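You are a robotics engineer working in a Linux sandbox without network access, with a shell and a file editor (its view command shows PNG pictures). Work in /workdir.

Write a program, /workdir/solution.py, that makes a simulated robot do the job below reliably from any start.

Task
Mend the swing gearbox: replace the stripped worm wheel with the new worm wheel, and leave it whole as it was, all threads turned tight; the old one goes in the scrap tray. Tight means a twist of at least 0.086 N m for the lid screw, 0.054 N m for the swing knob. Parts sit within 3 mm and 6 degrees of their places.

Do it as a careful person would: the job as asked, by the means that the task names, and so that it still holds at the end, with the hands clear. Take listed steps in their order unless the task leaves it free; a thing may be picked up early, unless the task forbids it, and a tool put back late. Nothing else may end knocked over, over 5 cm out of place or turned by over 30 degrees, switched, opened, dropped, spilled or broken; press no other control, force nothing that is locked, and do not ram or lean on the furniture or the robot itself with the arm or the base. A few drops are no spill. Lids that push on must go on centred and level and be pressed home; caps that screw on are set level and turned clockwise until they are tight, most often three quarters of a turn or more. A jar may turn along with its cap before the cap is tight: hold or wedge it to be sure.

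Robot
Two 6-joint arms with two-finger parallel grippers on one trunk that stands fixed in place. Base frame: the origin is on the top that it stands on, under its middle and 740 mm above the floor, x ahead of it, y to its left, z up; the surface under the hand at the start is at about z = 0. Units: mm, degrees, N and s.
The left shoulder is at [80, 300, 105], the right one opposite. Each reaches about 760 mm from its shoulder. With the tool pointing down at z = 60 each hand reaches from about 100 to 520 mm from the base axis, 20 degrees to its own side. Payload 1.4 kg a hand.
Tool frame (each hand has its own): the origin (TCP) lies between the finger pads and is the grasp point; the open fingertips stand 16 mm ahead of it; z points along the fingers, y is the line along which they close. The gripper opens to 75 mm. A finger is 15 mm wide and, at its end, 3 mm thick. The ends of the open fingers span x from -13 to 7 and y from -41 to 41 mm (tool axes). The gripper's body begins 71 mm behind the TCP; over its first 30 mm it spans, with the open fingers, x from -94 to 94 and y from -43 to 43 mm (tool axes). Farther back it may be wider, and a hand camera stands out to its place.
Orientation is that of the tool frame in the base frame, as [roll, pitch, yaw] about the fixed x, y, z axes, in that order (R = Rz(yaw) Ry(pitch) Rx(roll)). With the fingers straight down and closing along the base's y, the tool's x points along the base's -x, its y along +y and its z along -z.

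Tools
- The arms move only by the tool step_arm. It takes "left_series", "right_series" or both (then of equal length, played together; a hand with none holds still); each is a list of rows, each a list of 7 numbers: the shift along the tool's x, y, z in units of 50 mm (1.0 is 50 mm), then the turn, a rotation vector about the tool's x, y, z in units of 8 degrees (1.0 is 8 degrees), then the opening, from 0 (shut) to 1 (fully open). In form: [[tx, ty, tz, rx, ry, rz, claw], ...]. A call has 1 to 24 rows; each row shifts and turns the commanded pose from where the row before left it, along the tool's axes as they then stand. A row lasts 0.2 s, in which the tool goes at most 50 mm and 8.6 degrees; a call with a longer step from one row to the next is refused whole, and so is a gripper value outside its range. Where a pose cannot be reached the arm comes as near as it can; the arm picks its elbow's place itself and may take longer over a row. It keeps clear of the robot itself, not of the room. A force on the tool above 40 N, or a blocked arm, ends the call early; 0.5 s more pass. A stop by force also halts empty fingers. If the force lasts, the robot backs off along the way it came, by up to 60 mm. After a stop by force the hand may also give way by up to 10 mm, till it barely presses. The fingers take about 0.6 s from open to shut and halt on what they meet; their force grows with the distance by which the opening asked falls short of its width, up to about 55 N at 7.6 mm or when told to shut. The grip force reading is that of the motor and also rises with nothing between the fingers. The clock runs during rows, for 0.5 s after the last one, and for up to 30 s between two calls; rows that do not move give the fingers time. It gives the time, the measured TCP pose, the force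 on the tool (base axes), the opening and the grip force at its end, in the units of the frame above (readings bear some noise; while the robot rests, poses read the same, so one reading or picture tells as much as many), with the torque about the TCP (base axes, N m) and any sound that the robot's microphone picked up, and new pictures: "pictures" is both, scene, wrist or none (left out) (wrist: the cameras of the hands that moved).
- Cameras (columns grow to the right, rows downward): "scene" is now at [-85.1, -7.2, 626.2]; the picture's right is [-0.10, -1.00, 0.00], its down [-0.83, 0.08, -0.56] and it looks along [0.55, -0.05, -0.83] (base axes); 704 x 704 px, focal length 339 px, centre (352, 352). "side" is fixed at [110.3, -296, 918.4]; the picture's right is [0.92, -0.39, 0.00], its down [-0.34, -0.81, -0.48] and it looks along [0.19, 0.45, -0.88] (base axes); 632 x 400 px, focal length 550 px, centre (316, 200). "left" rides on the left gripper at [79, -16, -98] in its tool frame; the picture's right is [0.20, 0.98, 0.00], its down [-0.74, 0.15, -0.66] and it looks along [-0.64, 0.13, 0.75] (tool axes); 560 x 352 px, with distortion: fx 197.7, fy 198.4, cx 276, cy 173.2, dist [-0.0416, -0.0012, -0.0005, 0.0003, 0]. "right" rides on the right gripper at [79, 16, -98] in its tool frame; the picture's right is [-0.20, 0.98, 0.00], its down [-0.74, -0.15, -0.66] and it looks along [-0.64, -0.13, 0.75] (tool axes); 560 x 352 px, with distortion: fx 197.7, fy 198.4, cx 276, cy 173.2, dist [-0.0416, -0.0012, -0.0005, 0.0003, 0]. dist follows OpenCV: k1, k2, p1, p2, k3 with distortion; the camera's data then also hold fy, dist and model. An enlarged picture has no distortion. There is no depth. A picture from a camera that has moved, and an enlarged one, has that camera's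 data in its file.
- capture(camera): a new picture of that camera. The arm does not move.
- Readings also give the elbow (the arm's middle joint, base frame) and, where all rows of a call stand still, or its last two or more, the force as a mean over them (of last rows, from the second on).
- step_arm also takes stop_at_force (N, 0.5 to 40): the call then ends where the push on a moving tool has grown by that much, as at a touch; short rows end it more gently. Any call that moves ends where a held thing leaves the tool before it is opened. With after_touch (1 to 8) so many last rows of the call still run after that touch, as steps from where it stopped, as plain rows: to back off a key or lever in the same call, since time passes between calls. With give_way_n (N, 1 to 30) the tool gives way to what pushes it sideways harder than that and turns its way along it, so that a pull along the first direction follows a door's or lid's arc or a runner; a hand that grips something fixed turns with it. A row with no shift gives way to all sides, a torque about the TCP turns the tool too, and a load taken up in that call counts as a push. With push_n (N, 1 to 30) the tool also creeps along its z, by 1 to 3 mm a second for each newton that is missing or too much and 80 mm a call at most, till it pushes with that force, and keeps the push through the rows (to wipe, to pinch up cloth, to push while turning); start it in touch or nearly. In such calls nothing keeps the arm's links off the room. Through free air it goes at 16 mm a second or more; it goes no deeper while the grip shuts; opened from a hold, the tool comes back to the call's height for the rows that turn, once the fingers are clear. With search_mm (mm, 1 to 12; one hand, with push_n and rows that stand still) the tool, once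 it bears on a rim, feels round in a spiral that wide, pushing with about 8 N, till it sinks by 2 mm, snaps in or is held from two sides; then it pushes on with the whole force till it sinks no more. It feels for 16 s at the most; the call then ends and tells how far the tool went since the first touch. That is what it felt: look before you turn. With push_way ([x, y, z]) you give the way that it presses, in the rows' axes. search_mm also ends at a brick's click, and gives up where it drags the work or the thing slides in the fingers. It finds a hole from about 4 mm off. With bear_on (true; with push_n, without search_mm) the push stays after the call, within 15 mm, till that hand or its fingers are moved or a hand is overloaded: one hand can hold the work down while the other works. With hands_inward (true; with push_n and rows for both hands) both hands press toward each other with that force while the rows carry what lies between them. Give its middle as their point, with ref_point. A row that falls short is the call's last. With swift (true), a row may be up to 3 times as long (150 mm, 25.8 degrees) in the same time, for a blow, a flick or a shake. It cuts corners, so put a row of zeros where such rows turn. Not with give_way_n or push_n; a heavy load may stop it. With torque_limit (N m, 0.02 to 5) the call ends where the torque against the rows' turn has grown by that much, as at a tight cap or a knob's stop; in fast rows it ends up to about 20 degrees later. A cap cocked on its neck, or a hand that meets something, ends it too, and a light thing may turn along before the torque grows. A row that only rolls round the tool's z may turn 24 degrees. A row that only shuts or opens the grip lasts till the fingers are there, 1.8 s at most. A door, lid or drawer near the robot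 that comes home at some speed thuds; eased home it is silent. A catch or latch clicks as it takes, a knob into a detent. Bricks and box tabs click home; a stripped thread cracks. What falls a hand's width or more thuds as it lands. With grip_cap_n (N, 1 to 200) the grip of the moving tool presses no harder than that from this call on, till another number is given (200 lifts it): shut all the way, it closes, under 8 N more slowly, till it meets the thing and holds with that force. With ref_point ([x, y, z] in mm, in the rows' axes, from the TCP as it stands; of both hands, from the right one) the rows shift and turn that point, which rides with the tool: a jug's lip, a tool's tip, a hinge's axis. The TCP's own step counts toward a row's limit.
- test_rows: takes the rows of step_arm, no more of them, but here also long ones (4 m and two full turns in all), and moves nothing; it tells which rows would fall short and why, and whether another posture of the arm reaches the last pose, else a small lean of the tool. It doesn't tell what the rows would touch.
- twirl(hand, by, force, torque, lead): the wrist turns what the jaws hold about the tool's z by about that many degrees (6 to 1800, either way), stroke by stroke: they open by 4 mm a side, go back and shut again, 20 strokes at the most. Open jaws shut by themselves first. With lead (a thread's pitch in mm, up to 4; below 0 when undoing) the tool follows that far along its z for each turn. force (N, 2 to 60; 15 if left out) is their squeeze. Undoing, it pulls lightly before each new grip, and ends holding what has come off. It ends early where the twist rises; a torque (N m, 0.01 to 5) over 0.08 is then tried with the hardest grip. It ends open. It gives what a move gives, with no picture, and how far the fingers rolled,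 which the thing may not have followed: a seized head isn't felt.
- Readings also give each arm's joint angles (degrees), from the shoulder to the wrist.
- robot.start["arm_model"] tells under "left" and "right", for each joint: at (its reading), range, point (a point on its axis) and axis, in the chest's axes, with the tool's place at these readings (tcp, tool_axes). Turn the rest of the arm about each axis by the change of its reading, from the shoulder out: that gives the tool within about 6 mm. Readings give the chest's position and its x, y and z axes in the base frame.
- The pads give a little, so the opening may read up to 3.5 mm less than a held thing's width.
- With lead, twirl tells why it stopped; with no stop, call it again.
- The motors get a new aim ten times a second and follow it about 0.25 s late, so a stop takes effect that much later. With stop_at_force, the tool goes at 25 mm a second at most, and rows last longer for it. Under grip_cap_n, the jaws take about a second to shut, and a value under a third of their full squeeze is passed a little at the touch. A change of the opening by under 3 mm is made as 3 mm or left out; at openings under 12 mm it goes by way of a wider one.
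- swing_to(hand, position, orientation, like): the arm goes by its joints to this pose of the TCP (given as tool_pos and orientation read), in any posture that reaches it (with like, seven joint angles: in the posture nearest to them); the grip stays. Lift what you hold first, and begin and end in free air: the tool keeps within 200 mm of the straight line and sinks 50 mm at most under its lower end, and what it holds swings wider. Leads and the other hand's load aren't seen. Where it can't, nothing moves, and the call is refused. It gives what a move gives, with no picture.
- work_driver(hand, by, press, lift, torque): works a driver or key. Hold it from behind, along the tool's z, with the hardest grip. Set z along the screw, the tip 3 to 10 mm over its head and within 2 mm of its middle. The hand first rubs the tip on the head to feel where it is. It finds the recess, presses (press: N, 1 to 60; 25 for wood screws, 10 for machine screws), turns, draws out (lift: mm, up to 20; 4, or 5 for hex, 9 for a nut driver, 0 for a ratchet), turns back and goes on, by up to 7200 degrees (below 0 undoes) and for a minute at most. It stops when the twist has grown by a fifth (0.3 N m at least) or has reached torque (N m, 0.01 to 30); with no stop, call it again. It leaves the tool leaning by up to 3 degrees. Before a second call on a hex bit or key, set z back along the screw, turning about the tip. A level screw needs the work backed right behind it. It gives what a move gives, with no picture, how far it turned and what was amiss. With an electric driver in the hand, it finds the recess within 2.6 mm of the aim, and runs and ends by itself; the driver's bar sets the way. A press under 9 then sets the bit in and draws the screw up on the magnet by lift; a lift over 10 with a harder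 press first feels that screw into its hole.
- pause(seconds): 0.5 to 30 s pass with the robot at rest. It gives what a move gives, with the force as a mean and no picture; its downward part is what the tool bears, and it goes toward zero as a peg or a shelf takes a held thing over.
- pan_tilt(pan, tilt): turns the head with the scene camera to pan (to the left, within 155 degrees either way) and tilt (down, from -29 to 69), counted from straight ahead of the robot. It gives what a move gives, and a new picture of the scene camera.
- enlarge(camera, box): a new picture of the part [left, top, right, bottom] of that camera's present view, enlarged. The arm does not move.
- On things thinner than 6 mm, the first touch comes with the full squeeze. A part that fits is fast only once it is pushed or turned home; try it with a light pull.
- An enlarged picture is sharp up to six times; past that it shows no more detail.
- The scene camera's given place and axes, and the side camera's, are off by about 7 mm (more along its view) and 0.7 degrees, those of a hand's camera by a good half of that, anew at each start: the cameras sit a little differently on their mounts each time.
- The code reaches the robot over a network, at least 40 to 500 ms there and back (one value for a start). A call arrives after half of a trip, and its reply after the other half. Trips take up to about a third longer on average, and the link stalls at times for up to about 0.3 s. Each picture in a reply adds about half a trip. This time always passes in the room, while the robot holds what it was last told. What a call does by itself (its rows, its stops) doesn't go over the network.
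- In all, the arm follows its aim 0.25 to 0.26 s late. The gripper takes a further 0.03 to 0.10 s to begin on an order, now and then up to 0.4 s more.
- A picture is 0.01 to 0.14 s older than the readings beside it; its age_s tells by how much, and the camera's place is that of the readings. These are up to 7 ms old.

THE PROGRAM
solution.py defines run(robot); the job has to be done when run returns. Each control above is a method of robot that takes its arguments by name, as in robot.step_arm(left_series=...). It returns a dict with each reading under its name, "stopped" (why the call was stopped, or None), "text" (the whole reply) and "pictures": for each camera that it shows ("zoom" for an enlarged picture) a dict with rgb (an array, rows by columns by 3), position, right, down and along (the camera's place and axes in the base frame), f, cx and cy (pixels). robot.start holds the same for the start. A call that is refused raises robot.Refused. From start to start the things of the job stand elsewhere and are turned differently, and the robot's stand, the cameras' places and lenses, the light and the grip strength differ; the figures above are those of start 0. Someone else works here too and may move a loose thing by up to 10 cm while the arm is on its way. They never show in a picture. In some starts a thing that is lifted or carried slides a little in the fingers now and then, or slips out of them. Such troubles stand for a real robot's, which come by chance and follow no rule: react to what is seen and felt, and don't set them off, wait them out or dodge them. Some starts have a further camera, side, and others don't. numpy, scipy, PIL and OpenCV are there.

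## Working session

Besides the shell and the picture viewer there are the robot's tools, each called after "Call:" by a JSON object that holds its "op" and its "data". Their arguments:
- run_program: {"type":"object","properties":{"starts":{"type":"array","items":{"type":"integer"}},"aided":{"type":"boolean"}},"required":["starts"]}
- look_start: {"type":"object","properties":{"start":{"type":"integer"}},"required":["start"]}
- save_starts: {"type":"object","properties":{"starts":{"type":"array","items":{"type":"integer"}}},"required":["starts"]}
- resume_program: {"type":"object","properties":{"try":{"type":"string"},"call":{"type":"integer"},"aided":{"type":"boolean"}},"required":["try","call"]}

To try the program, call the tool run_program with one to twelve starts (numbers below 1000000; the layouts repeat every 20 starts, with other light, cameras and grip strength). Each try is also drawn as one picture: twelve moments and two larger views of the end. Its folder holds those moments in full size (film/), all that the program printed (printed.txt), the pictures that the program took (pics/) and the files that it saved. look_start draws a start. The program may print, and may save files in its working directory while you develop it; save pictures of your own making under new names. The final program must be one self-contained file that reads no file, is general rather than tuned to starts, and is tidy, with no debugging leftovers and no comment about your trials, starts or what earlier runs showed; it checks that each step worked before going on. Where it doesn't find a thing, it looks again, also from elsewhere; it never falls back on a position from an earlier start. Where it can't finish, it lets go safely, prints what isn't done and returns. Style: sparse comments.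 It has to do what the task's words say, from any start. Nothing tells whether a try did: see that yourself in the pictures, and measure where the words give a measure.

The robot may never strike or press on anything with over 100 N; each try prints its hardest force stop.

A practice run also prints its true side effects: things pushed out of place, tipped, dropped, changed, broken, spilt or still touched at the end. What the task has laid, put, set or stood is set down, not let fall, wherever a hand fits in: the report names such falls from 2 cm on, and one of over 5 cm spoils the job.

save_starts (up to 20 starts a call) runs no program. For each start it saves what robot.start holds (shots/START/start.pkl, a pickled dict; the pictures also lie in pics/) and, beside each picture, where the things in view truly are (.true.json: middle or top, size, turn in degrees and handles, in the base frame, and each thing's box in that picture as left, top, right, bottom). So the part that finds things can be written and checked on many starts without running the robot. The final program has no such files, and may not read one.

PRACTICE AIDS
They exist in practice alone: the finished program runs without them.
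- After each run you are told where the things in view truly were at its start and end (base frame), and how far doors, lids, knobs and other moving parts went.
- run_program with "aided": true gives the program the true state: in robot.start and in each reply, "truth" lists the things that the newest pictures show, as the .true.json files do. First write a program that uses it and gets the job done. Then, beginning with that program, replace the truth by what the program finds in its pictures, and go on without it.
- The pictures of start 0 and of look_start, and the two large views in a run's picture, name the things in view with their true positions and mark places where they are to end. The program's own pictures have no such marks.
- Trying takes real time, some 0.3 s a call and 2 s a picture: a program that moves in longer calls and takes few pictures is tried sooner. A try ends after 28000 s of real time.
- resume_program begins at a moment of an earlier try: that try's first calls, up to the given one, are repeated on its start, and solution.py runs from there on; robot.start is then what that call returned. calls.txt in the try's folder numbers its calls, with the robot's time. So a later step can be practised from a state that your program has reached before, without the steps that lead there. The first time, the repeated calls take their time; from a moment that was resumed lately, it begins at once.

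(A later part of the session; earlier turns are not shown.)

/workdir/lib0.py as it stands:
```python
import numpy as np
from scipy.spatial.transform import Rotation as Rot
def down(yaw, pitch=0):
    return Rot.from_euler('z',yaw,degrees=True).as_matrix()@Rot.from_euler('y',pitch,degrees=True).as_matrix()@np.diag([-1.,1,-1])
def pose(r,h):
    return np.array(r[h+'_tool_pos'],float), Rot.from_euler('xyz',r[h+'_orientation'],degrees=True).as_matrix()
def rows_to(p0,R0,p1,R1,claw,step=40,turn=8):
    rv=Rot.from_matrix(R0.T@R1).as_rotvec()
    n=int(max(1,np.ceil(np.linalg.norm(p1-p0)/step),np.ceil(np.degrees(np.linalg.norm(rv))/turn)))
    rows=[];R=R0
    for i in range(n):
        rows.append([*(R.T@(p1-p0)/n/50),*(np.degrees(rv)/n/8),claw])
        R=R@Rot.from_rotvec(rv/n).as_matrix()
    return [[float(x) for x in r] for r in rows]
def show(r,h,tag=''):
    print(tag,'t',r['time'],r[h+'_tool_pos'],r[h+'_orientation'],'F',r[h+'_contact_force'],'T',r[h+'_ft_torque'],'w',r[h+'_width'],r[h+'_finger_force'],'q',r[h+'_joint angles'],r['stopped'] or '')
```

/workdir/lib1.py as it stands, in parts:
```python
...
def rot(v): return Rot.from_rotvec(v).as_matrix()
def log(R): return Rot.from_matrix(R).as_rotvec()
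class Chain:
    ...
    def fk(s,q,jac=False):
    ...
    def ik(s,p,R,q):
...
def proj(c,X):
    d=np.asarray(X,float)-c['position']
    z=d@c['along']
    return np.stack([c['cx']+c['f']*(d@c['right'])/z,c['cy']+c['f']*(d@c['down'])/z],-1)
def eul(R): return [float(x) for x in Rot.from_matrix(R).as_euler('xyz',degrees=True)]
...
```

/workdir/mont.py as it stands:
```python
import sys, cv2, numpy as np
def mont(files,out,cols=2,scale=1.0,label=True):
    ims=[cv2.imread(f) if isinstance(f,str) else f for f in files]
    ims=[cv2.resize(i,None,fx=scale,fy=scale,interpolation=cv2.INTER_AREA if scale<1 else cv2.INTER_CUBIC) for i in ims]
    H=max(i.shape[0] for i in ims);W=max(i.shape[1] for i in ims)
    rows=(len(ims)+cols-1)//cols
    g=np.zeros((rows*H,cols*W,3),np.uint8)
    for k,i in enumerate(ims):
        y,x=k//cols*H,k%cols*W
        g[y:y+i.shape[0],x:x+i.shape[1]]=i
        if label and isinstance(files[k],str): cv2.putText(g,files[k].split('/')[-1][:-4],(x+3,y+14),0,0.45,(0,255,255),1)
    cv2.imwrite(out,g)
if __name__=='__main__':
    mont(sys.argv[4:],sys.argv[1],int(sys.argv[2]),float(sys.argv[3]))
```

Call:
{"op": "run_program", "data": {"starts": [0], "aided": true}}

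```text
start 0: the program ran to its end; ended at 429 s after 121 calls; force stops 0; side effects: none; picture: runs/007_start0/film.png
truly, at the start (base frame, mm): new worm wheel middle [198.0, -11.0, 23.0], turned 170.0 degrees; gearbox lid middle [270.0, 5.0, 43.0], turned -90.0 degrees; lid screw middle [270.0, -33.0, 55.0], turned -90.0 degrees; swing knob middle [267.0, 29.0, 69.0], turned -90.0 degrees; scrap top [373.0, 68.0, 16.0], turned 143.0 degrees; scrap tray middle [373.0, 68.0, 23.0], turned 143.0 degrees; gearbox housing middle [270.0, 12.0, 40.0], turned -90.0 degrees; gearbox board middle [315.0, 5.0, 13.0], turned -90.0 degrees; gearbox leaflet middle [595.0, 5.0, 133.0], turned -90.0 degrees
truly, at the end (base frame, mm): new worm wheel middle [198.0, -11.0, 23.0], turned 170.0 degrees; gearbox lid middle [270.0, 5.0, 43.0], turned -90.0 degrees; lid screw middle [270.0, -33.0, 55.0], turned -90.0 degrees; swing knob middle [267.0, 29.0, 69.0], turned -90.0 degrees; scrap top [373.0, 68.0, 16.0], turned 143.0 degrees; gearbox housing middle [270.0, 12.0, 40.0], turned -90.0 degrees; gearbox board middle [315.0, 5.0, 13.0], turned -90.0 degrees; scrap tray middle [373.0, 68.0, 23.0], turned 143.0 degrees; gearbox leaflet middle [595.0, 5.0, 133.0], turned -90.0 degrees
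A q mean [-0.01  0.14  0.17 -0.94  0.02  0.06] sd [0.13 0.31 0.24 0.61 0.06 0.17] p mean [ 1.9   2.77 -2.15  0.09] sd [1.74 2.13 1.31 0.08]
B q mean [-0.02  0.42  0.12 -0.54  0.02 -0.13] sd [0.11 0.37 0.25 0.77 0.04 0.16] p mean [ 1.31  1.51 -3.4   0.18] sd [1.82 2.06 1.8  0.22]
C q mean [ 0.05  0.36 -0.01 -1.15 -0.02 -0.34] sd [0.09 0.25 0.32 0.57 0.07 0.12] p mean [ 2.64  4.27 -3.06  0.1 ] sd [1.74 2.17 1.22 0.08]
D q mean [ 0.1   0.19  0.56 -1.17 -0.04 -0.41] sd [0.06 0.17 0.26 0.87 0.07 0.05] p mean [ 1.32  2.78 -4.05  0.17] sd [2.   3.15 0.95 0.05]
E q mean [ 0.14  0.15  0.41 -0.7  -0.02 -0.35] sd [0.13 0.21 0.15 0.59 0.03 0.14] p mean [ 0.3   1.71 -2.94  0.13] sd [1.15 2.24 1.51 0.1 ]
F q mean [ 0.18  0.04  0.66 -1.07  0.03 -0.43] sd [0.11 0.38 0.2  0.81 0.07 0.19] p mean [ 0.62  2.23 -3.37  0.13] sd [2.17 2.76 2.   0.06]
```

```bash
cd /workdir; cat > solution.py <<'EOF'
import sys
sys.path.insert(0,'/workdir')
from lib1 import *
np.set_printoptions(precision=2,suppress=True,linewidth=200)
def run(robot):
    r=robot.start; h='right'; ch=Chain(r,h)
    rng=np.random.default_rng(0)
    p=np.array([267,-40,125.]);R=down(60)
    r=robot.swing_to(hand=h,position=list(p),orientation=eul(R))
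    q0=ch.ik(p,R,np.radians(r[h+'_joint angles'])[J]); st={'qc':q0.copy()}
    L=[]
    def play(qs,tag):
        rows=[]
        for q in qs:
            rows+=rows_to(*ch.fk(st['qc']),*ch.fk(q),1,step=50,turn=8.5); st['qc']=q
        r=robot.step_arm(right_series=rows)
        pm,Rm=pose(r,h); q=ch.ik(pm,Rm,q0)
        tau=ch.fk(q,True)[2].T@np.r_[np.array(r['right_contact_force'])/1000,r['right_ft_torque']]
        L.append(dict(tag=tag,qc=np.degrees(st['qc']-q0),q=np.degrees(q-q0),tau=tau,p=pm-p,pc=ch.fk(st['qc'])[0]-p))
    for i in range(6): play([q0]*3,'zero')
    for j in (1,2,3):
        e=np.eye(6)[j]
        for a in list(np.arange(1,13)*0.2)+list(2.4-np.arange(1,25)*0.2)+list(-2.4+np.arange(1,13)*0.2):
            q=q0+np.radians(a)*e
            play([q]*3,f'j{j}')
    for i in range(8):
        qu=ch.ik(p+[8,8,25],R,q0)
        play([qu,qu]+[qu+(q0-qu)*t for t in np.linspace(0,1,6)[1:]]+[q0]*2,'rep')
    for i in range(8):
        qs=[q0+np.radians([0.35,1.25,0.65,-0.45,0.55,0.65])*a*(-1)**k for k,a in enumerate(np.linspace(2,0.6,20))]
        play(qs+[q0]*3,'dith')
    pickle.dump(L,open('sysid.pkl','wb'))
EOF
cat > t3.py <<'EOF'
import pickle,sys,numpy as np
import matplotlib; matplotlib.use('Agg'); import matplotlib.pyplot as plt
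L=pickle.load(open(sys.argv[1],'rb'))
f,a=plt.subplots(6,2,figsize=(16,11))
for j in range(6):
    a[j,0].plot([l['qc'][j] for l in L],'.-');a[j,0].plot([l['q'][j] for l in L],'.-');a[j,0].grid()
    a[j,1].plot([-l['tau'][j] for l in L],'.-');a[j,1].plot([np.radians(l['qc'][j]-l['q'][j])*[80,80,80,10,10,10][j] for l in L],'.-');a[j,1].grid()
plt.tight_layout();plt.savefig('pics/m.png',dpi=90)
EOF
python3 -c "import matplotlib"
```

```text
Traceback (most recent call last):
  File "<string>", line 1, in <module>
    import matplotlib
ModuleNotFoundError: No module named 'matplotlib'
```

Call:
{"op": "run_program", "data": {"starts": [0], "aided": true}}

```text
start 0: the program ran to its end; ended at 261 s after 167 calls; force stops 0; side effects: none; picture: runs/008_start0/film.png
truly, at the start (base frame, mm): new worm wheel middle [198.0, -11.0, 23.0], turned 170.0 degrees; gearbox lid middle [270.0, 5.0, 43.0], turned -90.0 degrees; lid screw middle [270.0, -33.0, 55.0], turned -90.0 degrees; swing knob middle [267.0, 29.0, 69.0], turned -90.0 degrees; scrap top [373.0, 68.0, 16.0], turned 143.0 degrees; scrap tray middle [373.0, 68.0, 23.0], turned 143.0 degrees; gearbox housing middle [270.0, 12.0, 40.0], turned -90.0 degrees; gearbox board middle [315.0, 5.0, 13.0], turned -90.0 degrees; gearbox leaflet middle [595.0, 5.0, 133.0], turned -90.0 degrees
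truly, at the end (base frame, mm): new worm wheel middle [198.0, -11.0, 23.0], turned 170.0 degrees; gearbox lid middle [270.0, 5.0, 43.0], turned -90.0 degrees; lid screw middle [270.0, -33.0, 55.0], turned -90.0 degrees; swing knob middle [267.0, 29.0, 69.0], turned -90.0 degrees; scrap top [373.0, 68.0, 16.0], turned 143.0 degrees; gearbox housing middle [270.0, 12.0, 40.0], turned -90.0 degrees; gearbox board middle [315.0, 5.0, 13.0], turned -90.0 degrees; scrap tray middle [373.0, 68.0, 23.0], turned 143.0 degrees; gearbox leaflet middle [595.0, 5.0, 133.0], turned -90.0 degrees
```

```bash
cd /workdir; cat > plot.py <<'EOF'
import numpy as np, cv2
COL=[(200,80,0),(0,100,255),(0,160,0),(160,0,160),(0,0,0),(150,150,0)]
def panel(series,w=800,h=170,title='',xs=None):
    im=np.full((h,w,3),255,np.uint8)
    lo=min(np.min(s) for s in series);hi=max(np.max(s) for s in series)
    if hi-lo<1e-9: hi=lo+1
    st=10**np.floor(np.log10((hi-lo)/2)); st*= 2 if (hi-lo)/st>8 else 1; st*= 2.5 if (hi-lo)/st>8 else 1
    Y=lambda v:int(h-8-(v-lo)/(hi-lo)*(h-16))
    for g in np.arange(np.ceil(lo/st)*st,hi,st):
        cv2.line(im,(40,Y(g)),(w,Y(g)),(225,225,225),1);cv2.putText(im,f'{g:.3g}' if abs(g)>1e-9 else '0',(0,Y(g)+4),0,0.35,(0,0,0),1)
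    for k,s in enumerate(series):
        x=np.arange(len(s)) if xs is None else np.asarray(xs)
        pts=[(int(45+(a-x.min())/max(1e-9,np.ptp(x))*(w-50)),Y(v)) for a,v in zip(x,s)]
        cv2.polylines(im,[np.array(pts)],False,COL[k%6],1,cv2.LINE_AA)
        for p in pts: cv2.circle(im,p,1,COL[k%6],-1)
    cv2.putText(im,title,(50,12),0,0.4,(0,0,0),1);cv2.rectangle(im,(0,0),(w-1,h-1),(128,128,128),1)
    return im
EOF
cat > t3.py <<'EOF'
import pickle,sys,numpy as np,cv2
from plot import panel
L=pickle.load(open(sys.argv[1],'rb'))
rows=[]
for j in range(6):
    rows.append(np.hstack([panel([[l['qc'][j] for l in L],[l['q'][j] for l in L]],title=f'j{j} cmd, q'),panel([[-l['tau'][j] for l in L],[np.radians(l['qc'][j]-l['q'][j])*[80,80,80,10,10,10][j] for l in L]],title='tau, kp e')]))
cv2.imwrite('pics/m.png',np.vstack(rows))
np.set_printoptions(precision=2,suppress=True,linewidth=200)
for l in L[-16:]: print(l['tag'],l['q'],l['p'])
EOF
python3 t3.py runs/008_start0/sysid.pkl
```

```text
rep [-0.01  1.41 -0.6   0.42 -0.14  0.19] [ 0.2  1.1 -5.2]
rep [-0.1   1.26 -0.38  0.35 -0.14  0.21] [ 0.2  0.3 -5.2]
rep [-0.01  1.17 -0.3   0.36 -0.14  0.19] [-0.4  0.3 -5. ]
rep [ 0.03  1.33 -0.41  0.32 -0.15  0.23] [-0.2  1.  -5.5]
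rep [-0.02  1.32 -0.72  0.63 -0.14  0.18] [ 0.   0.7 -4.1]
rep [-0.    1.36 -0.78  0.65 -0.14  0.2 ] [ 0.   0.9 -4.1]
rep [ 0.01  1.38 -0.61  0.46 -0.15  0.22] [ 0.   1.1 -5. ]
rep [-0.02  1.26 -0.32  0.29 -0.14  0.18] [-0.1  0.6 -5.5]
dith [ 0.12  0.25  0.52 -0.18  0.08  0.12] [-1.2 -0.6 -3.4]
dith [ 0.01  0.26  0.47 -0.14  0.08  0.11] [-0.7 -1.  -3.2]
dith [-0.01  0.16  0.46 -0.12  0.06  0.09] [-0.6 -1.1 -2.6]
dith [-0.12  0.08  0.22 -0.01  0.14 -0.02] [ 0.4 -1.3 -1.2]
dith [0.01 0.01 0.36 0.02 0.15 0.01] [-0.6 -1.4 -1.3]
dith [-0.05 -0.16  0.37  0.07  0.14 -0.05] [-0.5 -1.9 -0.4]
dith [-0.09 -0.25  1.18 -0.44  0.17 -0.09] [-0.9 -2.9 -3.2]
dith [-0.09 -0.2   1.12 -0.44  0.16  0.01] [-0.8 -2.7 -3.3]
```

View /workdir/pics/m.png

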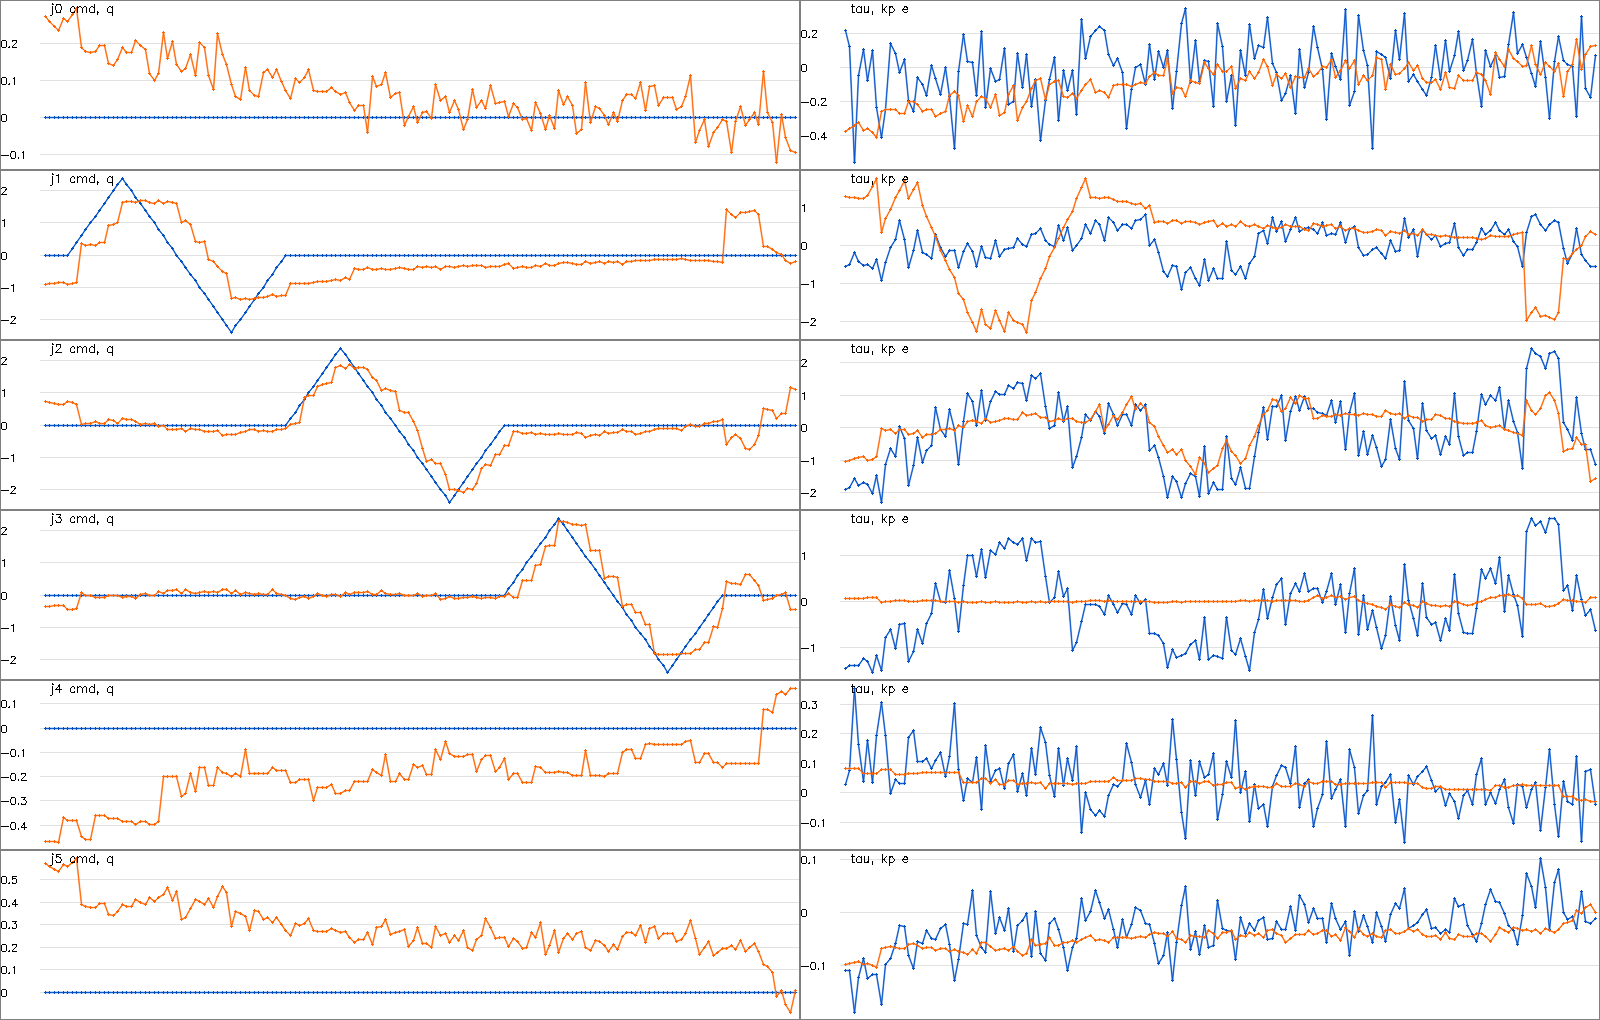

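```bash
cd /workdir; ls runs/005_start0/pics/*.png | head -8| tr '\n' ' '; python3 mont.py pics/m.png 2 1.3 $(ls runs/005_start0/pics/*zoom.png | head -3)
```

```text
runs/005_start0/pics/000_left.png runs/005_start0/pics/000_right.png runs/005_start0/pics/000_scene.png runs/005_start0/pics/000_side.png runs/005_start0/pics/003_zoom.png runs/005_start0/pics/004_zoom.png runs/005_start0/pics/008_zoom.png runs/005_start0/pics/012_zoom.png 
```

View /workdir/pics/m.png

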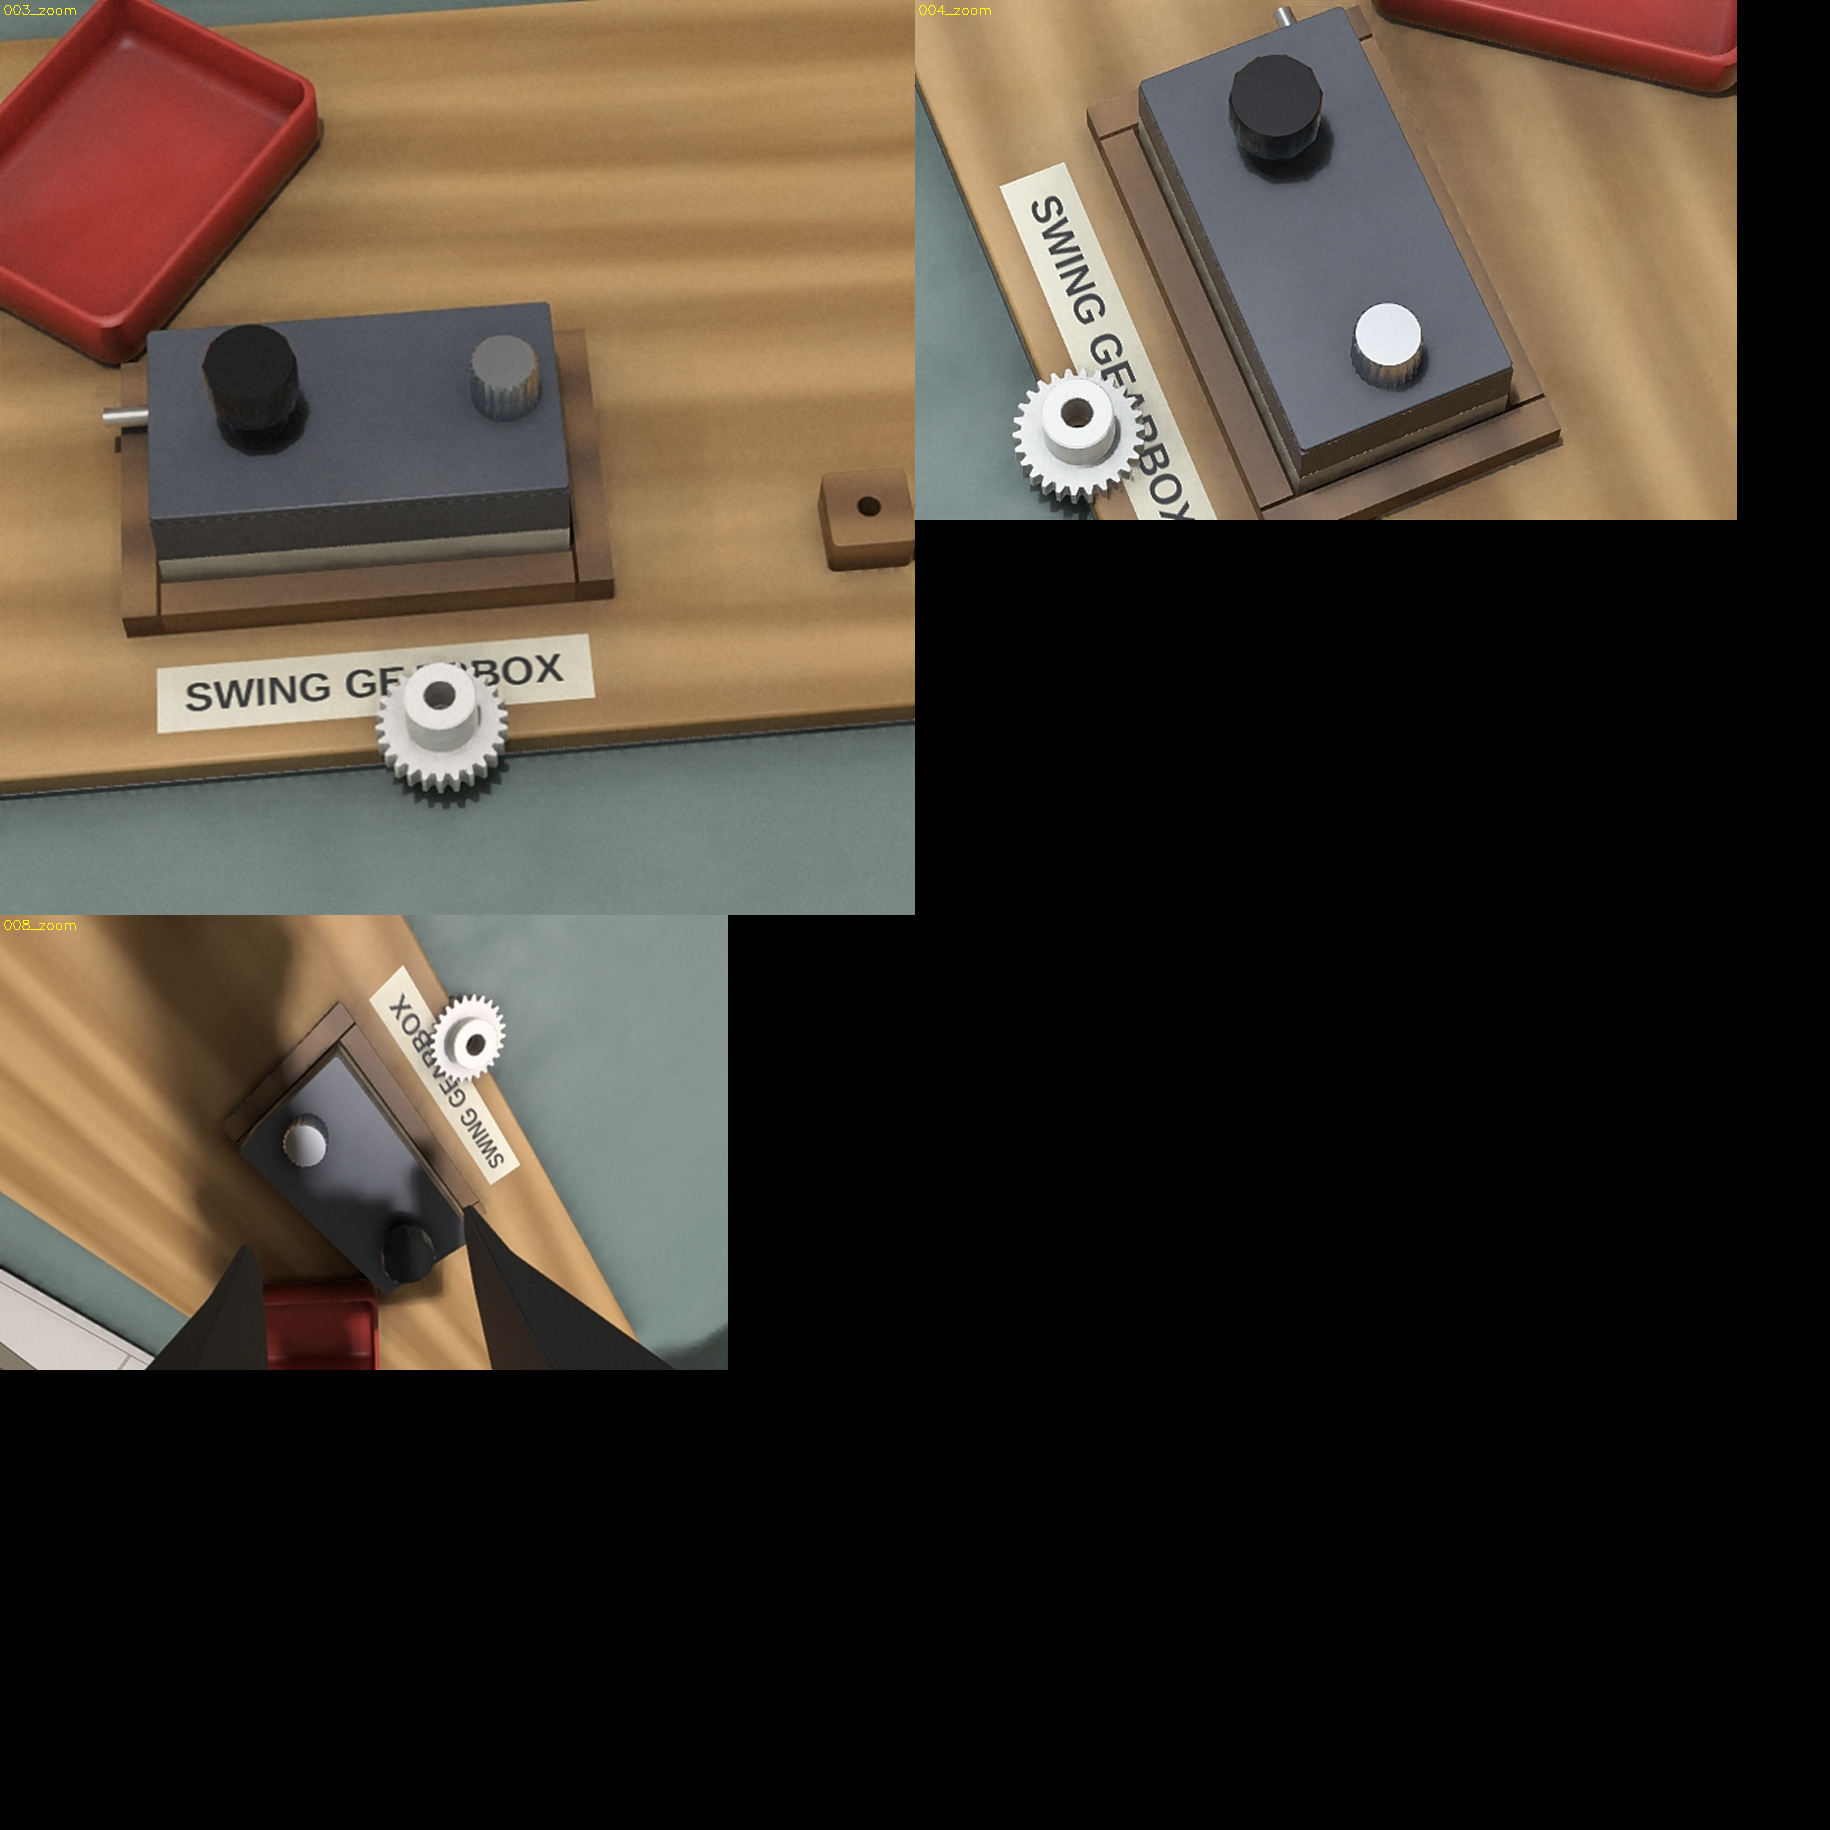

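```bash
cd /workdir; cat > t4.py <<'EOF'
import json,numpy as np
from lib1 import *
from scipy.optimize import least_squares
np.set_printoptions(precision=1,suppress=True,linewidth=200)
def cam(f):
    c=json.load(open(f)); return {k:np.array(v) if isinstance(v,list) else v for k,v in c.items()}
def adj(c,x):
    c=dict(c);R=rot(x[3:]);c['position']=c['position']+x[:3]
    for k in('right','down','along'):c[k]=R@c[k]
    return c
def back(c,u,z):
    d=c['along']+c['right']*(u[0]-c['cx'])/c['f']+c['down']*(u[1]-c['cy'])/c['f']
    return c['position']+d*(z-c['position'][2])/d[2]-[270,5,0]
c=cam('runs/005_start0/pics/003_zoom.json')
U=np.array([(147,331),(550,302),(570,488),(150,519)])/1.3
X=np.array([[28,52,53],[28,-52,53],[-28,-52,53],[-28,52,53.]])+[270,5,0]
r=least_squares(lambda x:np.r_[(proj(adj(c,x),X)-U).ravel(),x[:3]/5,x[3:]/0.01],np.zeros(6));print(r.x[:3],np.degrees(r.x[3:]),r.fun)
c=adj(c,r.x)
for n,us,z in [('frame top',[(121,363),(584,329),(613,579),(123,618),(160,582),(575,551)],22),('frame bot',[(127,636),(614,597)],12),('label',[(157,668),(588,634),(595,697),(158,733)],12),('block',[(819,474),(906,468),(829,546),(869,506)],26),('blockbot',[(830,572)],12),('edge',[(0,778),(914,706),(0,42),(600,0)],12),('knob',[(250,362)],82),('screw',[(505,362)],69)]:
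    print(n,[back(c,np.array(u)/1.3,z).round(1).tolist() for u in us])
EOF
python3 t4.py
```

```text
[-4.   0.2  2.4] [-0.3  0.1  0.4] [ 0.4 -0.3 -0.3 -0.3  0.3 -0.  -0.4  0.7 -0.8  0.   0.5 -0.5  0.1  0.7]
frame top [[38.9, 62.6, 22.0], [39.1, -62.7, 22.0], [-37.9, -62.5, 22.0], [-38.1, 62.3, 22.0], [-28.6, 52.9, 22.0], [-28.9, -53.6, 22.0]]
frame bot [[-38.1, 62.6, 12.0], [-37.8, -63.0, 12.0]]
label [[-47.9, 55.0, 12.0], [-47.9, -55.3, 12.0], [-65.7, -55.2, 12.0], [-66.0, 54.9, 12.0]]
block [[-13.9, -118.9, 26.0], [-14.1, -141.8, 26.0], [-35.3, -118.3, 26.0], [-24.6, -130.4, 26.0]]
blockbot [[-35.5, -119.9, 12.0]]
edge [[-74.8, 94.1, 12.0], [-75.2, -135.3, 12.0], [162.4, 99.2, 12.0], [163.3, -80.0, 12.0]]
knob [[-2.8, 24.1, 82.0]]
screw [[0.1, -38.2, 69.0]]
```

```bash
cd /workdir; cat > vis.py <<'EOF'
import cv2
import numpy as np
from scipy.spatial import ConvexHull
from scipy.spatial.transform import Rotation


def vec(*a):
    return np.array(a, float)


def unit(v):
    return v / np.maximum(np.linalg.norm(v, axis=-1, keepdims=True), 1e-9)


def rot(v):
    return Rotation.from_rotvec(v).as_matrix()


def rotvec(R):
    return Rotation.from_matrix(R).as_rotvec()


def frame(p=(0, 0, 0), R=None):
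    T = np.eye(4)
    T[:3, 3] = p
    if R is not None:
        T[:3, :3] = R
    return T


def inv(T):
    return frame(-T[:3, :3].T @ T[:3, 3], T[:3, :3].T)


def apply(T, X):
    return np.asarray(X, float) @ T[:3, :3].T + T[:3, 3]


def twist(x):
    return frame(x[:3], rot(x[3:]))


class View:
    """A picture with its lens model and colour gradients."""

    def __init__(self, pic):
        self.rgb = np.asarray(pic["rgb"])
        self.h, self.w = self.rgb.shape[:2]
        self.f = vec(pic["f"], pic.get("fy", pic["f"]))
        self.c = vec(pic["cx"], pic["cy"])
        self.k = pic.get("dist")
        R = np.column_stack([pic["right"], pic["down"], pic["along"]])
        self.told = frame(pic["position"], Rotation.from_matrix(R).as_matrix())
        self.pose = self.told
        self.log = np.log(self.rgb.astype(np.float32) + 12)
        self.slopes = {}

    def gradient(self, blur):
        if blur not in self.slopes:
            g = cv2.GaussianBlur(self.log, (0, 0), blur)
            self.slopes[blur] = [cv2.Sobel(g, cv2.CV_32F, *d) * (blur + 0.5) / 3.2 for d in ((1, 0), (0, 1))]
        return self.slopes[blur]

    def pixels(self, C):
        """Pixels of points given in the camera's frame."""
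        a = C[..., :2] / np.maximum(C[..., 2:], 1.0)
        if self.k is not None:
            k1, k2, p1, p2 = self.k[:4]
            x, y = a[..., 0], a[..., 1]
            r = np.minimum(x * x + y * y, 4.0)
            s = 1 + k1 * r + k2 * r * r
            a = np.stack([x * s + 2 * p1 * x * y + p2 * (r + 2 * x * x),
                          y * s + p1 * (r + 2 * y * y) + 2 * p2 * x * y], -1)
        return a * self.f + self.c

    def project(self, X):
        return self.pixels(apply(inv(self.pose), X))

    def on_plane(self, u, z):
        a = (np.asarray(u, float) - self.c) / self.f
        b = a.copy()
        for _ in range(6):
            ray = np.concatenate([b, np.ones_like(b[..., :1])], -1)
            b = b + a - (self.pixels(ray * 100) - self.c) / self.f
        d = np.concatenate([b, np.ones_like(b[..., :1])], -1) @ self.pose[:3, :3].T
        o = self.pose[:3, 3]
        return o + d * ((z - o[2]) / d[..., 2:])

    def inside(self, u, margin=3):
        return ((u > margin) & (u < vec(self.w, self.h) - margin)).all(-1)

    def sample(self, image, u):
        m = (np.asarray(u) - 0.5).astype(np.float32)
        out = cv2.remap(image, m.reshape(-1, m.shape[-2], 2), None, cv2.INTER_LINEAR, borderMode=cv2.BORDER_CONSTANT)
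        return out.reshape(m.shape[:-1] + (-1,))


class Shape:
    """Sample points on a thing's edges, and the convex solids that may hide them."""

    def __init__(self, step=2.0):
        self.step = step
        self.rows = np.zeros((0, 14))
        self.tubes = []
        self.solids = []
        self.names = []

    def add(self, X, T, inner, tint, weight, name):
        X = np.atleast_2d(X)
        n = len(X)
        tint = np.zeros(3) if tint is None else unit(vec(*tint))
        self.names.append(name)
        cols = [X, unit(np.broadcast_to(T, X.shape)), np.broadcast_to(inner, X.shape), np.tile(tint, (n, 1)),
                np.full((n, 1), weight), np.full((n, 1), len(self.names) - 1)]
        self.rows = np.vstack([self.rows, np.hstack(cols)])

    def line(self, a, b, inner=(0, 0, 0), tint=None, weight=1.0, step=None, name=""):
        a, b = vec(*a), vec(*b)
        length = np.linalg.norm(b - a)
        n = max(2, int(length / (step or self.step)))
        t = np.linspace(min(1.2 / length, 0.25), max(1 - 1.2 / length, 0.75), n)[:, None]
        self.add(a + t * (b - a), b - a, vec(*inner), tint, weight, name)

    def rectangle(self, x, y, z, name="", **how):
        c = [(x[0], y[0], z), (x[1], y[0], z), (x[1], y[1], z), (x[0], y[1], z)]
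        for i in range(4):
            self.line(c[i], c[(i + 1) % 4], (np.mean(x), np.mean(y), z), name=name + str(i), **how)

    def circle(self, centre, r, tint=None, weight=1.0, name=""):
        a = np.linspace(0, 2 * np.pi, max(16, int(8 * r / self.step)), endpoint=False)
        d = np.column_stack([np.cos(a), np.sin(a), 0 * a])
        self.add(vec(*centre) + r * d, np.cross([0, 0, 1], d), vec(*centre), tint, weight, name)

    def tube(self, xy, r, z, tint=None, weight=1.0, solid=True):
        self.tubes.append((vec(*xy), r, z, tint, weight))
        if solid:
            a = np.linspace(0, 2 * np.pi, 16, endpoint=False)
            self.solid([(xy[0] + (r - 0.2) * np.cos(t), xy[1] + (r - 0.2) * np.sin(t), h)
                        for t in a for h in (z[0] + 0.2, z[1] - 0.2)])

    def solid(self, corners):
        self.solids.append(np.unique(ConvexHull(np.array(corners, float)).equations.round(5), axis=0))

    def block(self, x, y, z, e=0.3):
        self.solid([(a, b, c) for a in (x[0] + e, x[1] - e) for b in (y[0] + e, y[1] - e) for c in (z[0] + e, z[1] - e)])

    def edges(self, eye):
        """The samples together with the round parts' outlines as seen from eye."""
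        extra = Shape(self.step / 2)
        for xy, r, z, tint, weight in self.tubes:
            d = eye[:2] - xy
            far = np.linalg.norm(d)
            if far > 1.5 * r and weight > 0:
                for s in (1, -1):
                    p = xy + r * (r * d + s * np.sqrt(far ** 2 - r ** 2) * vec(-d[1], d[0])) / far ** 2
                    extra.line((*p, z[0]), (*p, z[1]), (*xy, np.mean(z)), tint, weight)
        extra.rows[:, 13] = -1
        return np.vstack([self.rows, extra.rows])

    def hides(self, eye, X):
        hidden = np.zeros(len(X), bool)
        for planes in self.solids:
            a = planes[:, :3] @ eye + planes[:, 3]
            d = (X - eye) @ planes[:, :3].T
            t = -a / np.where(np.abs(d) < 1e-9, 1e-9, d)
            enter = np.where(d < 0, t, 0).max(1)
            leave = np.where(d >= 0, t, 1).min(1)
            hidden |= np.maximum(enter, 0) < np.minimum(leave, 1)
        return hidden


def visible_edges(view, shape, T, others):
    """Edge samples of a shape placed at T in the camera's frame, without those that others hide."""
    eye = inv(T)[:3, 3]
    rows = shape.edges(eye)
    C = apply(T, rows[:, :3])
    keep = (C[:, 2] > 30) & view.inside(view.pixels(C))
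    rows, C = rows[keep], C[keep]
    keep = ~shape.hides(eye, rows[:, :3])
    for other, S in others:
        keep &= ~other.hides(inv(S)[:3, 3], apply(inv(S), C))
    rows, C = rows[keep], C[keep]
    u = view.pixels(C)
    t = unit(view.pixels(C + 0.2 * rows[:, 3:6] @ T[:3, :3].T) - u)
    n = np.column_stack([-t[:, 1], t[:, 0]])
    n *= np.where(((u - view.pixels(apply(T, rows[:, 6:9]))) * n).sum(1) < 0, -1, 1)[:, None]
    return rows, u, n


def edge_response(view, u, n, tint, blur):
    """Strength of the expected edge at pixels u (samples x places x 2)."""
    gx, gy = (view.sample(g, u) for g in view.gradient(blur))
    nx, ny = n[:, 0, None, None], n[:, 1, None, None]
    across, along = gx * nx + gy * ny, gy * nx - gx * ny
    signed = np.abs(tint).sum(1)[:, None] > 0
    a = np.where(signed, -(across * tint[:, None]).sum(2), np.linalg.norm(across, axis=2))
    b = np.where(signed, np.abs((along * tint[:, None]).sum(2)), np.linalg.norm(along, axis=2))
    return a, b


def fit(views, shape, start, spread, reach=6.0, rounds=3, floor=0.035):
    """Refine the pose of a shape against the edges in (view, frame-to-camera, hiding shapes) triples.

    spread gives the prior's deviations in the shape's own axes (mm, degrees).
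    Returns the pose, the share of samples that lie on an edge, and the pose's covariance."""
    sd = np.r_[spread[:3], np.radians(spread[3:])]
    x = np.zeros(6)
    share, H = 0.0, np.diag(1 / sd ** 2)
    for k in range(rounds):
        r = max(2.5, reach / 2 ** k)
        steps = np.arange(-r, r + 0.01, 0.5)
        data = []
        for view, A, others in views:
            rows, u, n = visible_edges(view, shape, A @ start @ twist(x), others)
            if len(rows) < 3:
                continue
            a, b = edge_response(view, u[:, None] + steps[:, None] * n[:, None], n, rows[:, 9:12], 1.0 if r < 8 else 1.5)
            mid, lo, hi = a[:, 1:-1], a[:, :-2], a[:, 2:]
            power = np.where((mid >= lo) & (mid > hi) & (mid > floor) & (mid > 1.5 * b[:, 1:-1]), mid, 0)
            place = steps[1:-1] + 0.25 * (lo - hi) / np.minimum(lo - 2 * mid + hi, -1e-6)
            best = np.argsort(-power, 1)[:, :3]
            power, place = np.take_along_axis(power, best, 1), np.take_along_axis(place, best, 1)
            data.append((view, A @ start, rows, u, n, np.minimum(power / (5 * floor), 1), np.clip(place, -r, r)))
        if not data:
            return start, 0.0, np.diag(sd ** 2)
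        strength = np.vstack([d[5] for d in data])
        place = np.vstack([d[6] for d in data])
        weight = np.concatenate([d[2][:, 12] for d in data])

        def offsets(y):
            M = twist(y)
            return np.concatenate([((v.pixels(apply(B @ M, rows[:, :3])) - u) * n).sum(1) for v, B, rows, u, n, _, _ in data])

        now = offsets(x)
        h = vec(0.01, 0.01, 0.01, 1e-4, 1e-4, 1e-4)
        J = np.column_stack([(offsets(x + h * e) - now) / (h @ e) for e in np.eye(6)])
        dx = np.zeros(6)
        for s in np.geomspace(r / 2, max(0.6, r / 5), 8):
            miss = place - (now + J @ dx)[:, None]
            p = strength * np.exp(-0.5 * (miss / s) ** 2)
            w = weight[:, None] * p / (p.sum(1, keepdims=True) + 0.3) / (4 * s * s)
            H = J.T @ (J * w.sum(1)[:, None]) + np.diag(1 / sd ** 2)
            dx += np.linalg.solve(H, J.T @ (w * miss).sum(1) - (x + dx) / sd ** 2)
        x += dx
        miss = np.abs(place - (now + J @ dx)[:, None])
        share = float(weight @ ((miss < 1.0) & (strength > 0)).any(1) / weight.sum())
    return start @ twist(x), share, np.linalg.inv(H)


def sweep(view, shape, T, others, reach, rolls=(0,), blur=2.0):
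    """Coarse search over turns of the camera; returns the shape's pose in the camera's frame."""
    g = np.arange(-reach, reach + 0.1, blur)
    shifts = np.stack(np.meshgrid(g, g), -1).reshape(-1, 2)
    best = (-1.0, T)
    for roll in rolls:
        S = frame(R=rot(np.radians(roll) * unit(T[:3, 3]))) @ T
        rows, u, n = visible_edges(view, shape, S, others)
        if len(rows) < 10:
            continue
        pick = np.linspace(0, len(rows) - 1, min(len(rows), 220)).astype(int)
        rows, n = rows[pick], n[pick]
        turns = Rotation.from_rotvec(np.column_stack([-shifts[:, 1], shifts[:, 0], 0 * shifts[:, 0]]) / view.f[0]).as_matrix()
        u = view.pixels(np.einsum("kij,nj->nki", turns, apply(S, rows[:, :3])))
        a, b = edge_response(view, u, n, rows[:, 9:12], blur)
        score = rows[:, 12] @ np.clip(a - b, 0, 0.2) / rows[:, 12].sum()
        score = score * (1 - 0.15 * (shifts ** 2).sum(1) / reach ** 2)
        k = score.argmax()
        if score[k] > best[0]:
            best = (score[k], frame(R=turns[k]) @ S)
    return best[1]
EOF
cat > models.py <<'EOF'
from vis import *
BRIGHT, DARK, GREY, WOOD = (1, 1, 1), (-1, -1, -1), (-1, 0, 1), (1, 0, -1)
SPINDLE, POST, HOLDER = vec(-3, 24), vec(0, -38), vec(-25, -130)
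def bench():
    s = Shape(2.5)
    s.rectangle((-75, 165), (-250, 250), 12, tint=WOOD, step=6, weight=0.5, name='board')
    s.rectangle((-66, -48), (-55, 55), 12, tint=(0.2, 0.5, 1), name='label')
    s.rectangle((-38.5, 38.5), (-62.5, 62.5), 22, name='frame', weight=0.5)
    s.rectangle((-38.5, 38.5), (-62.5, 62.5), 12, name='framefoot', tint=DARK, weight=0.5)
    s.block((-38.5, 38.5), (-62.5, 62.5), (12, 22))
    s.rectangle(HOLDER[0] + vec(-12, 12), HOLDER[1] + vec(-12, 12), 26, name='block', weight=0.5)
    s.circle((*HOLDER, 26), 3, tint=DARK, name='hole')
    s.block(HOLDER[0] + vec(-12, 12), HOLDER[1] + vec(-12, 12), (12, 26))
    return s
def closed():
    s = bench()
    s.rectangle((-28, 28), (-52, 52), 53, name='lid')
    s.block((-28, 28), (-52, 52), (12, 53))
    s.circle((*SPINDLE, 82), 11.3, name='knob', weight=0.5)
    s.tube(SPINDLE, 11.3, (66, 82), weight=0)
    s.circle((*POST, 69), 8.3, name='screw', weight=0.5)
    s.tube(POST, 8.3, (53, 69), weight=0)
    return s
def fingers(width):
    s = Shape()
    for side in (1, -1):
        y = width / 2
        s.solid([(x, side * b, z) for x, b, z in [(8, y - 3, 19), (8, y + 7, 19), (-8, y - 3, 19), (-8, y + 7, 19),
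                 (14, y - 3, -72), (14, y + 26, -72), (-75, y - 3, -72), (-75, y + 26, -72)]])
    s.block((-95, 5), (-60, 60), (-110, -66))
    return s
def draw(view, shape, T, others=(), scale=2, im=None, col=(0,255,0)):
    if im is None:
        im = cv2.resize(np.clip(255*(view.rgb[..., ::-1]/255.)**0.7,0,255).astype(np.uint8), None, fx=scale, fy=scale, interpolation=cv2.INTER_CUBIC)
    rows, u, n = visible_edges(view, shape, T, others)
    for p in u:
        cv2.circle(im, (int((p[0]*scale-0.5)*8), int((p[1]*scale-0.5)*8)), 6, col, -1, cv2.LINE_AA, 3)
    return im
def load(f):
    import json
    c = json.load(open(f[:-4] + '.json')); c['rgb'] = cv2.imread(f)[..., ::-1]
    return c
EOF
cat > t5.py <<'EOF'
from models import *
from lib1 import Chain,J,pose
from mont import mont
import pickle,time
np.set_printoptions(precision=2,suppress=True,linewidth=200)
d=pickle.load(open('shots/0/start.pkl','rb')); ch=Chain(d,'right')
L=pickle.load(open('runs/005_start0/sysid.pkl','rb'))
G=frame((270,5,0)); S=closed(); ims=[]
for i,l in enumerate(L):
    t0=time.time()
    v=View(l['pic']); p,R=pose(l['r'],'right'); W=frame(p,R)
    M=inv(W)@v.told
    oth=[(fingers(75),inv(M))]
    T=sweep(v,S,inv(v.told)@G,oth,45,(-4,-2,0,2,4),3.0)
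    T,sh,cov=fit([(v,np.eye(4),oth)],S,T,(10,10,10,4,4,4),reach=12,rounds=4)
    Wt=G@inv(T)@inv(M)
    q=ch.ik(p,R,np.radians(l['r']['right_joint angles'])[J]); qt=ch.ik(Wt[:3,3],Wt[:3,:3],q)
    print(i,round(sh,2),Wt[:3,3]-p,np.degrees(rotvec(Wt[:3,:3]@R.T)),np.degrees(qt-q),round(time.time()-t0,2))
    if i in(0,17): ims.append(draw(v,S,T,oth,1.6))
mont(ims,'pics/m.png',2)
EOF
python3 t5.py
```

```text
0 0.73 [  9.1  -10.19  -0.09] [-3.64  3.1   2.41] [-1.75  4.62 -6.42  6.59 -0.42 -4.17] 0.21
1 0.63 [ 9.98 -4.48  0.95] [-2.36  2.87  2.06] [-1.65  4.77 -7.22  6.   -0.97 -3.74] 0.21
2 0.63 [10.37 -4.46  0.83] [-2.48  2.88  2.07] [-1.66  4.93 -7.43  6.15 -0.89 -3.77] 0.19
3 0.65 [10.28 -5.26  0.86] [-2.55  2.87  2.16] [-1.7   4.7  -7.08  6.04 -0.9  -3.89] 0.19
4 0.8 [ 10.64 -14.94   1.04] [-2.81  2.95  2.11] [-2.42  2.59 -3.57  4.85 -0.73 -4.57] 0.19
5 0.28 [  6.56 -13.43   1.56] [-3.21  1.67 -1.04] [-1.74  1.99 -2.75  4.35  0.33 -0.68] 0.19
6 0.66 [10.55 -5.07  0.84] [-2.7   2.89  2.16] [-1.68  4.84 -7.28  6.17 -0.8  -3.9 ] 0.19
7 0.64 [ 9.25 -4.07  0.68] [-2.68  2.78  2.35] [-1.4   4.8  -7.2   6.06 -0.72 -3.8 ] 0.2
8 0.64 [ 9.03 -3.93  0.45] [-2.68  2.77  2.38] [-1.36  4.84 -7.22  6.05 -0.71 -3.78] 0.2
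9 0.8 [  9.11 -13.12   0.31] [-2.82  2.8   2.38] [-2.02  2.73 -3.64  4.73 -0.57 -4.43] 0.2
10 0.79 [  8.87 -12.79   0.17] [-2.83  2.88  2.37] [-1.98  2.88 -3.81  4.84 -0.58 -4.39] 0.19
11 0.72 [  9.14 -10.61  -0.46] [-3.24  3.02  2.45] [-1.78  4.01 -5.42  5.76 -0.44 -4.27] 0.19
12 0.74 [  9.03 -10.05  -1.02] [-3.51  3.12  2.49] [-1.68  4.52 -6.05  6.2  -0.33 -4.2 ] 0.19
13 0.74 [ 9.08 -9.55 -1.09] [-3.95  3.26  2.52] [-1.6   5.28 -7.2   7.05 -0.19 -4.13] 0.19
14 0.72 [ 8.69 -8.8  -1.2 ] [-4.13  3.18  2.57] [-1.42  5.59 -7.66  7.33 -0.02 -3.99] 0.2
15 0.8 [11.79 -8.14 -3.14] [-4.16  4.86  2.67] [ -2.18   7.68 -10.46   9.12  -1.22  -4.93] 0.19
16 0.77 [10.32 -7.55 -2.16] [-4.46  4.12  2.65] [ -1.68   7.41 -10.27   9.03  -0.48  -4.37] 0.2
17 0.78 [ 9.55 -8.8  -1.89] [-3.96  3.75  2.63] [-1.73  6.17 -8.4   7.81 -0.53 -4.37] 0.2
18 0.79 [10.31 -9.69 -1.44] [-3.85  3.7   2.46] [-1.92  5.95 -8.19  7.69 -0.57 -4.39] 0.19
19 0.8 [ 10.83 -10.29  -1.21] [-3.95  3.8   2.4 ] [-2.04  6.1  -8.47  7.96 -0.59 -4.46] 0.19
20 0.79 [ 11.01 -10.93  -1.23] [-3.99  3.94  2.4 ] [-2.15  6.09 -8.43  8.05 -0.7  -4.58] 0.19
21 0.76 [12.81 -9.   -2.25] [-4.67  4.78  2.47] [ -2.29   8.23 -11.54  10.04  -0.99  -4.8 ] 0.19
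22 0.73 [  9.82 -11.36  -0.15] [-3.78  3.18  2.28] [-1.91  4.84 -6.76  6.92 -0.33 -4.19] 0.2
23 0.73 [ 10.47 -10.13  -0.56] [-4.29  3.41  2.35] [-1.84  5.88 -8.26  7.89 -0.25 -4.19] 0.19
24 0.75 [ 10.74 -11.09  -0.2 ] [-4.11  3.42  2.31] [-1.99  5.48 -7.73  7.6  -0.38 -4.32] 0.19
25 0.62 [ 9.84 -4.28  0.67] [-2.46  2.87  2.15] [-1.6   4.98 -7.52  6.19 -0.94 -3.77] 0.19
26 0.63 [10.1  -4.61  1.  ] [-2.35  2.86  2.14] [-1.66  4.72 -7.16  5.97 -0.96 -3.84] 0.19
27 0.72 [ 10.57 -12.87   0.27] [-3.01  2.98  2.22] [-2.23  3.34 -4.59  5.34 -0.69 -4.47] 0.19
28 0.8 [ 10.63 -14.61   1.08] [-2.84  2.93  2.15] [-2.38  2.67 -3.71  4.91 -0.7  -4.57] 0.19
29 0.32 [ -1.45 -11.92  -0.25] [-4.51  0.25 -0.33] [ 0.11  1.5  -1.39  3.91  2.1   0.56] 0.18
30 0.7 [  8.88 -10.66  -0.49] [-3.22  2.98  2.44] [-1.76  3.92 -5.28  5.68 -0.45 -4.23] 0.19
```

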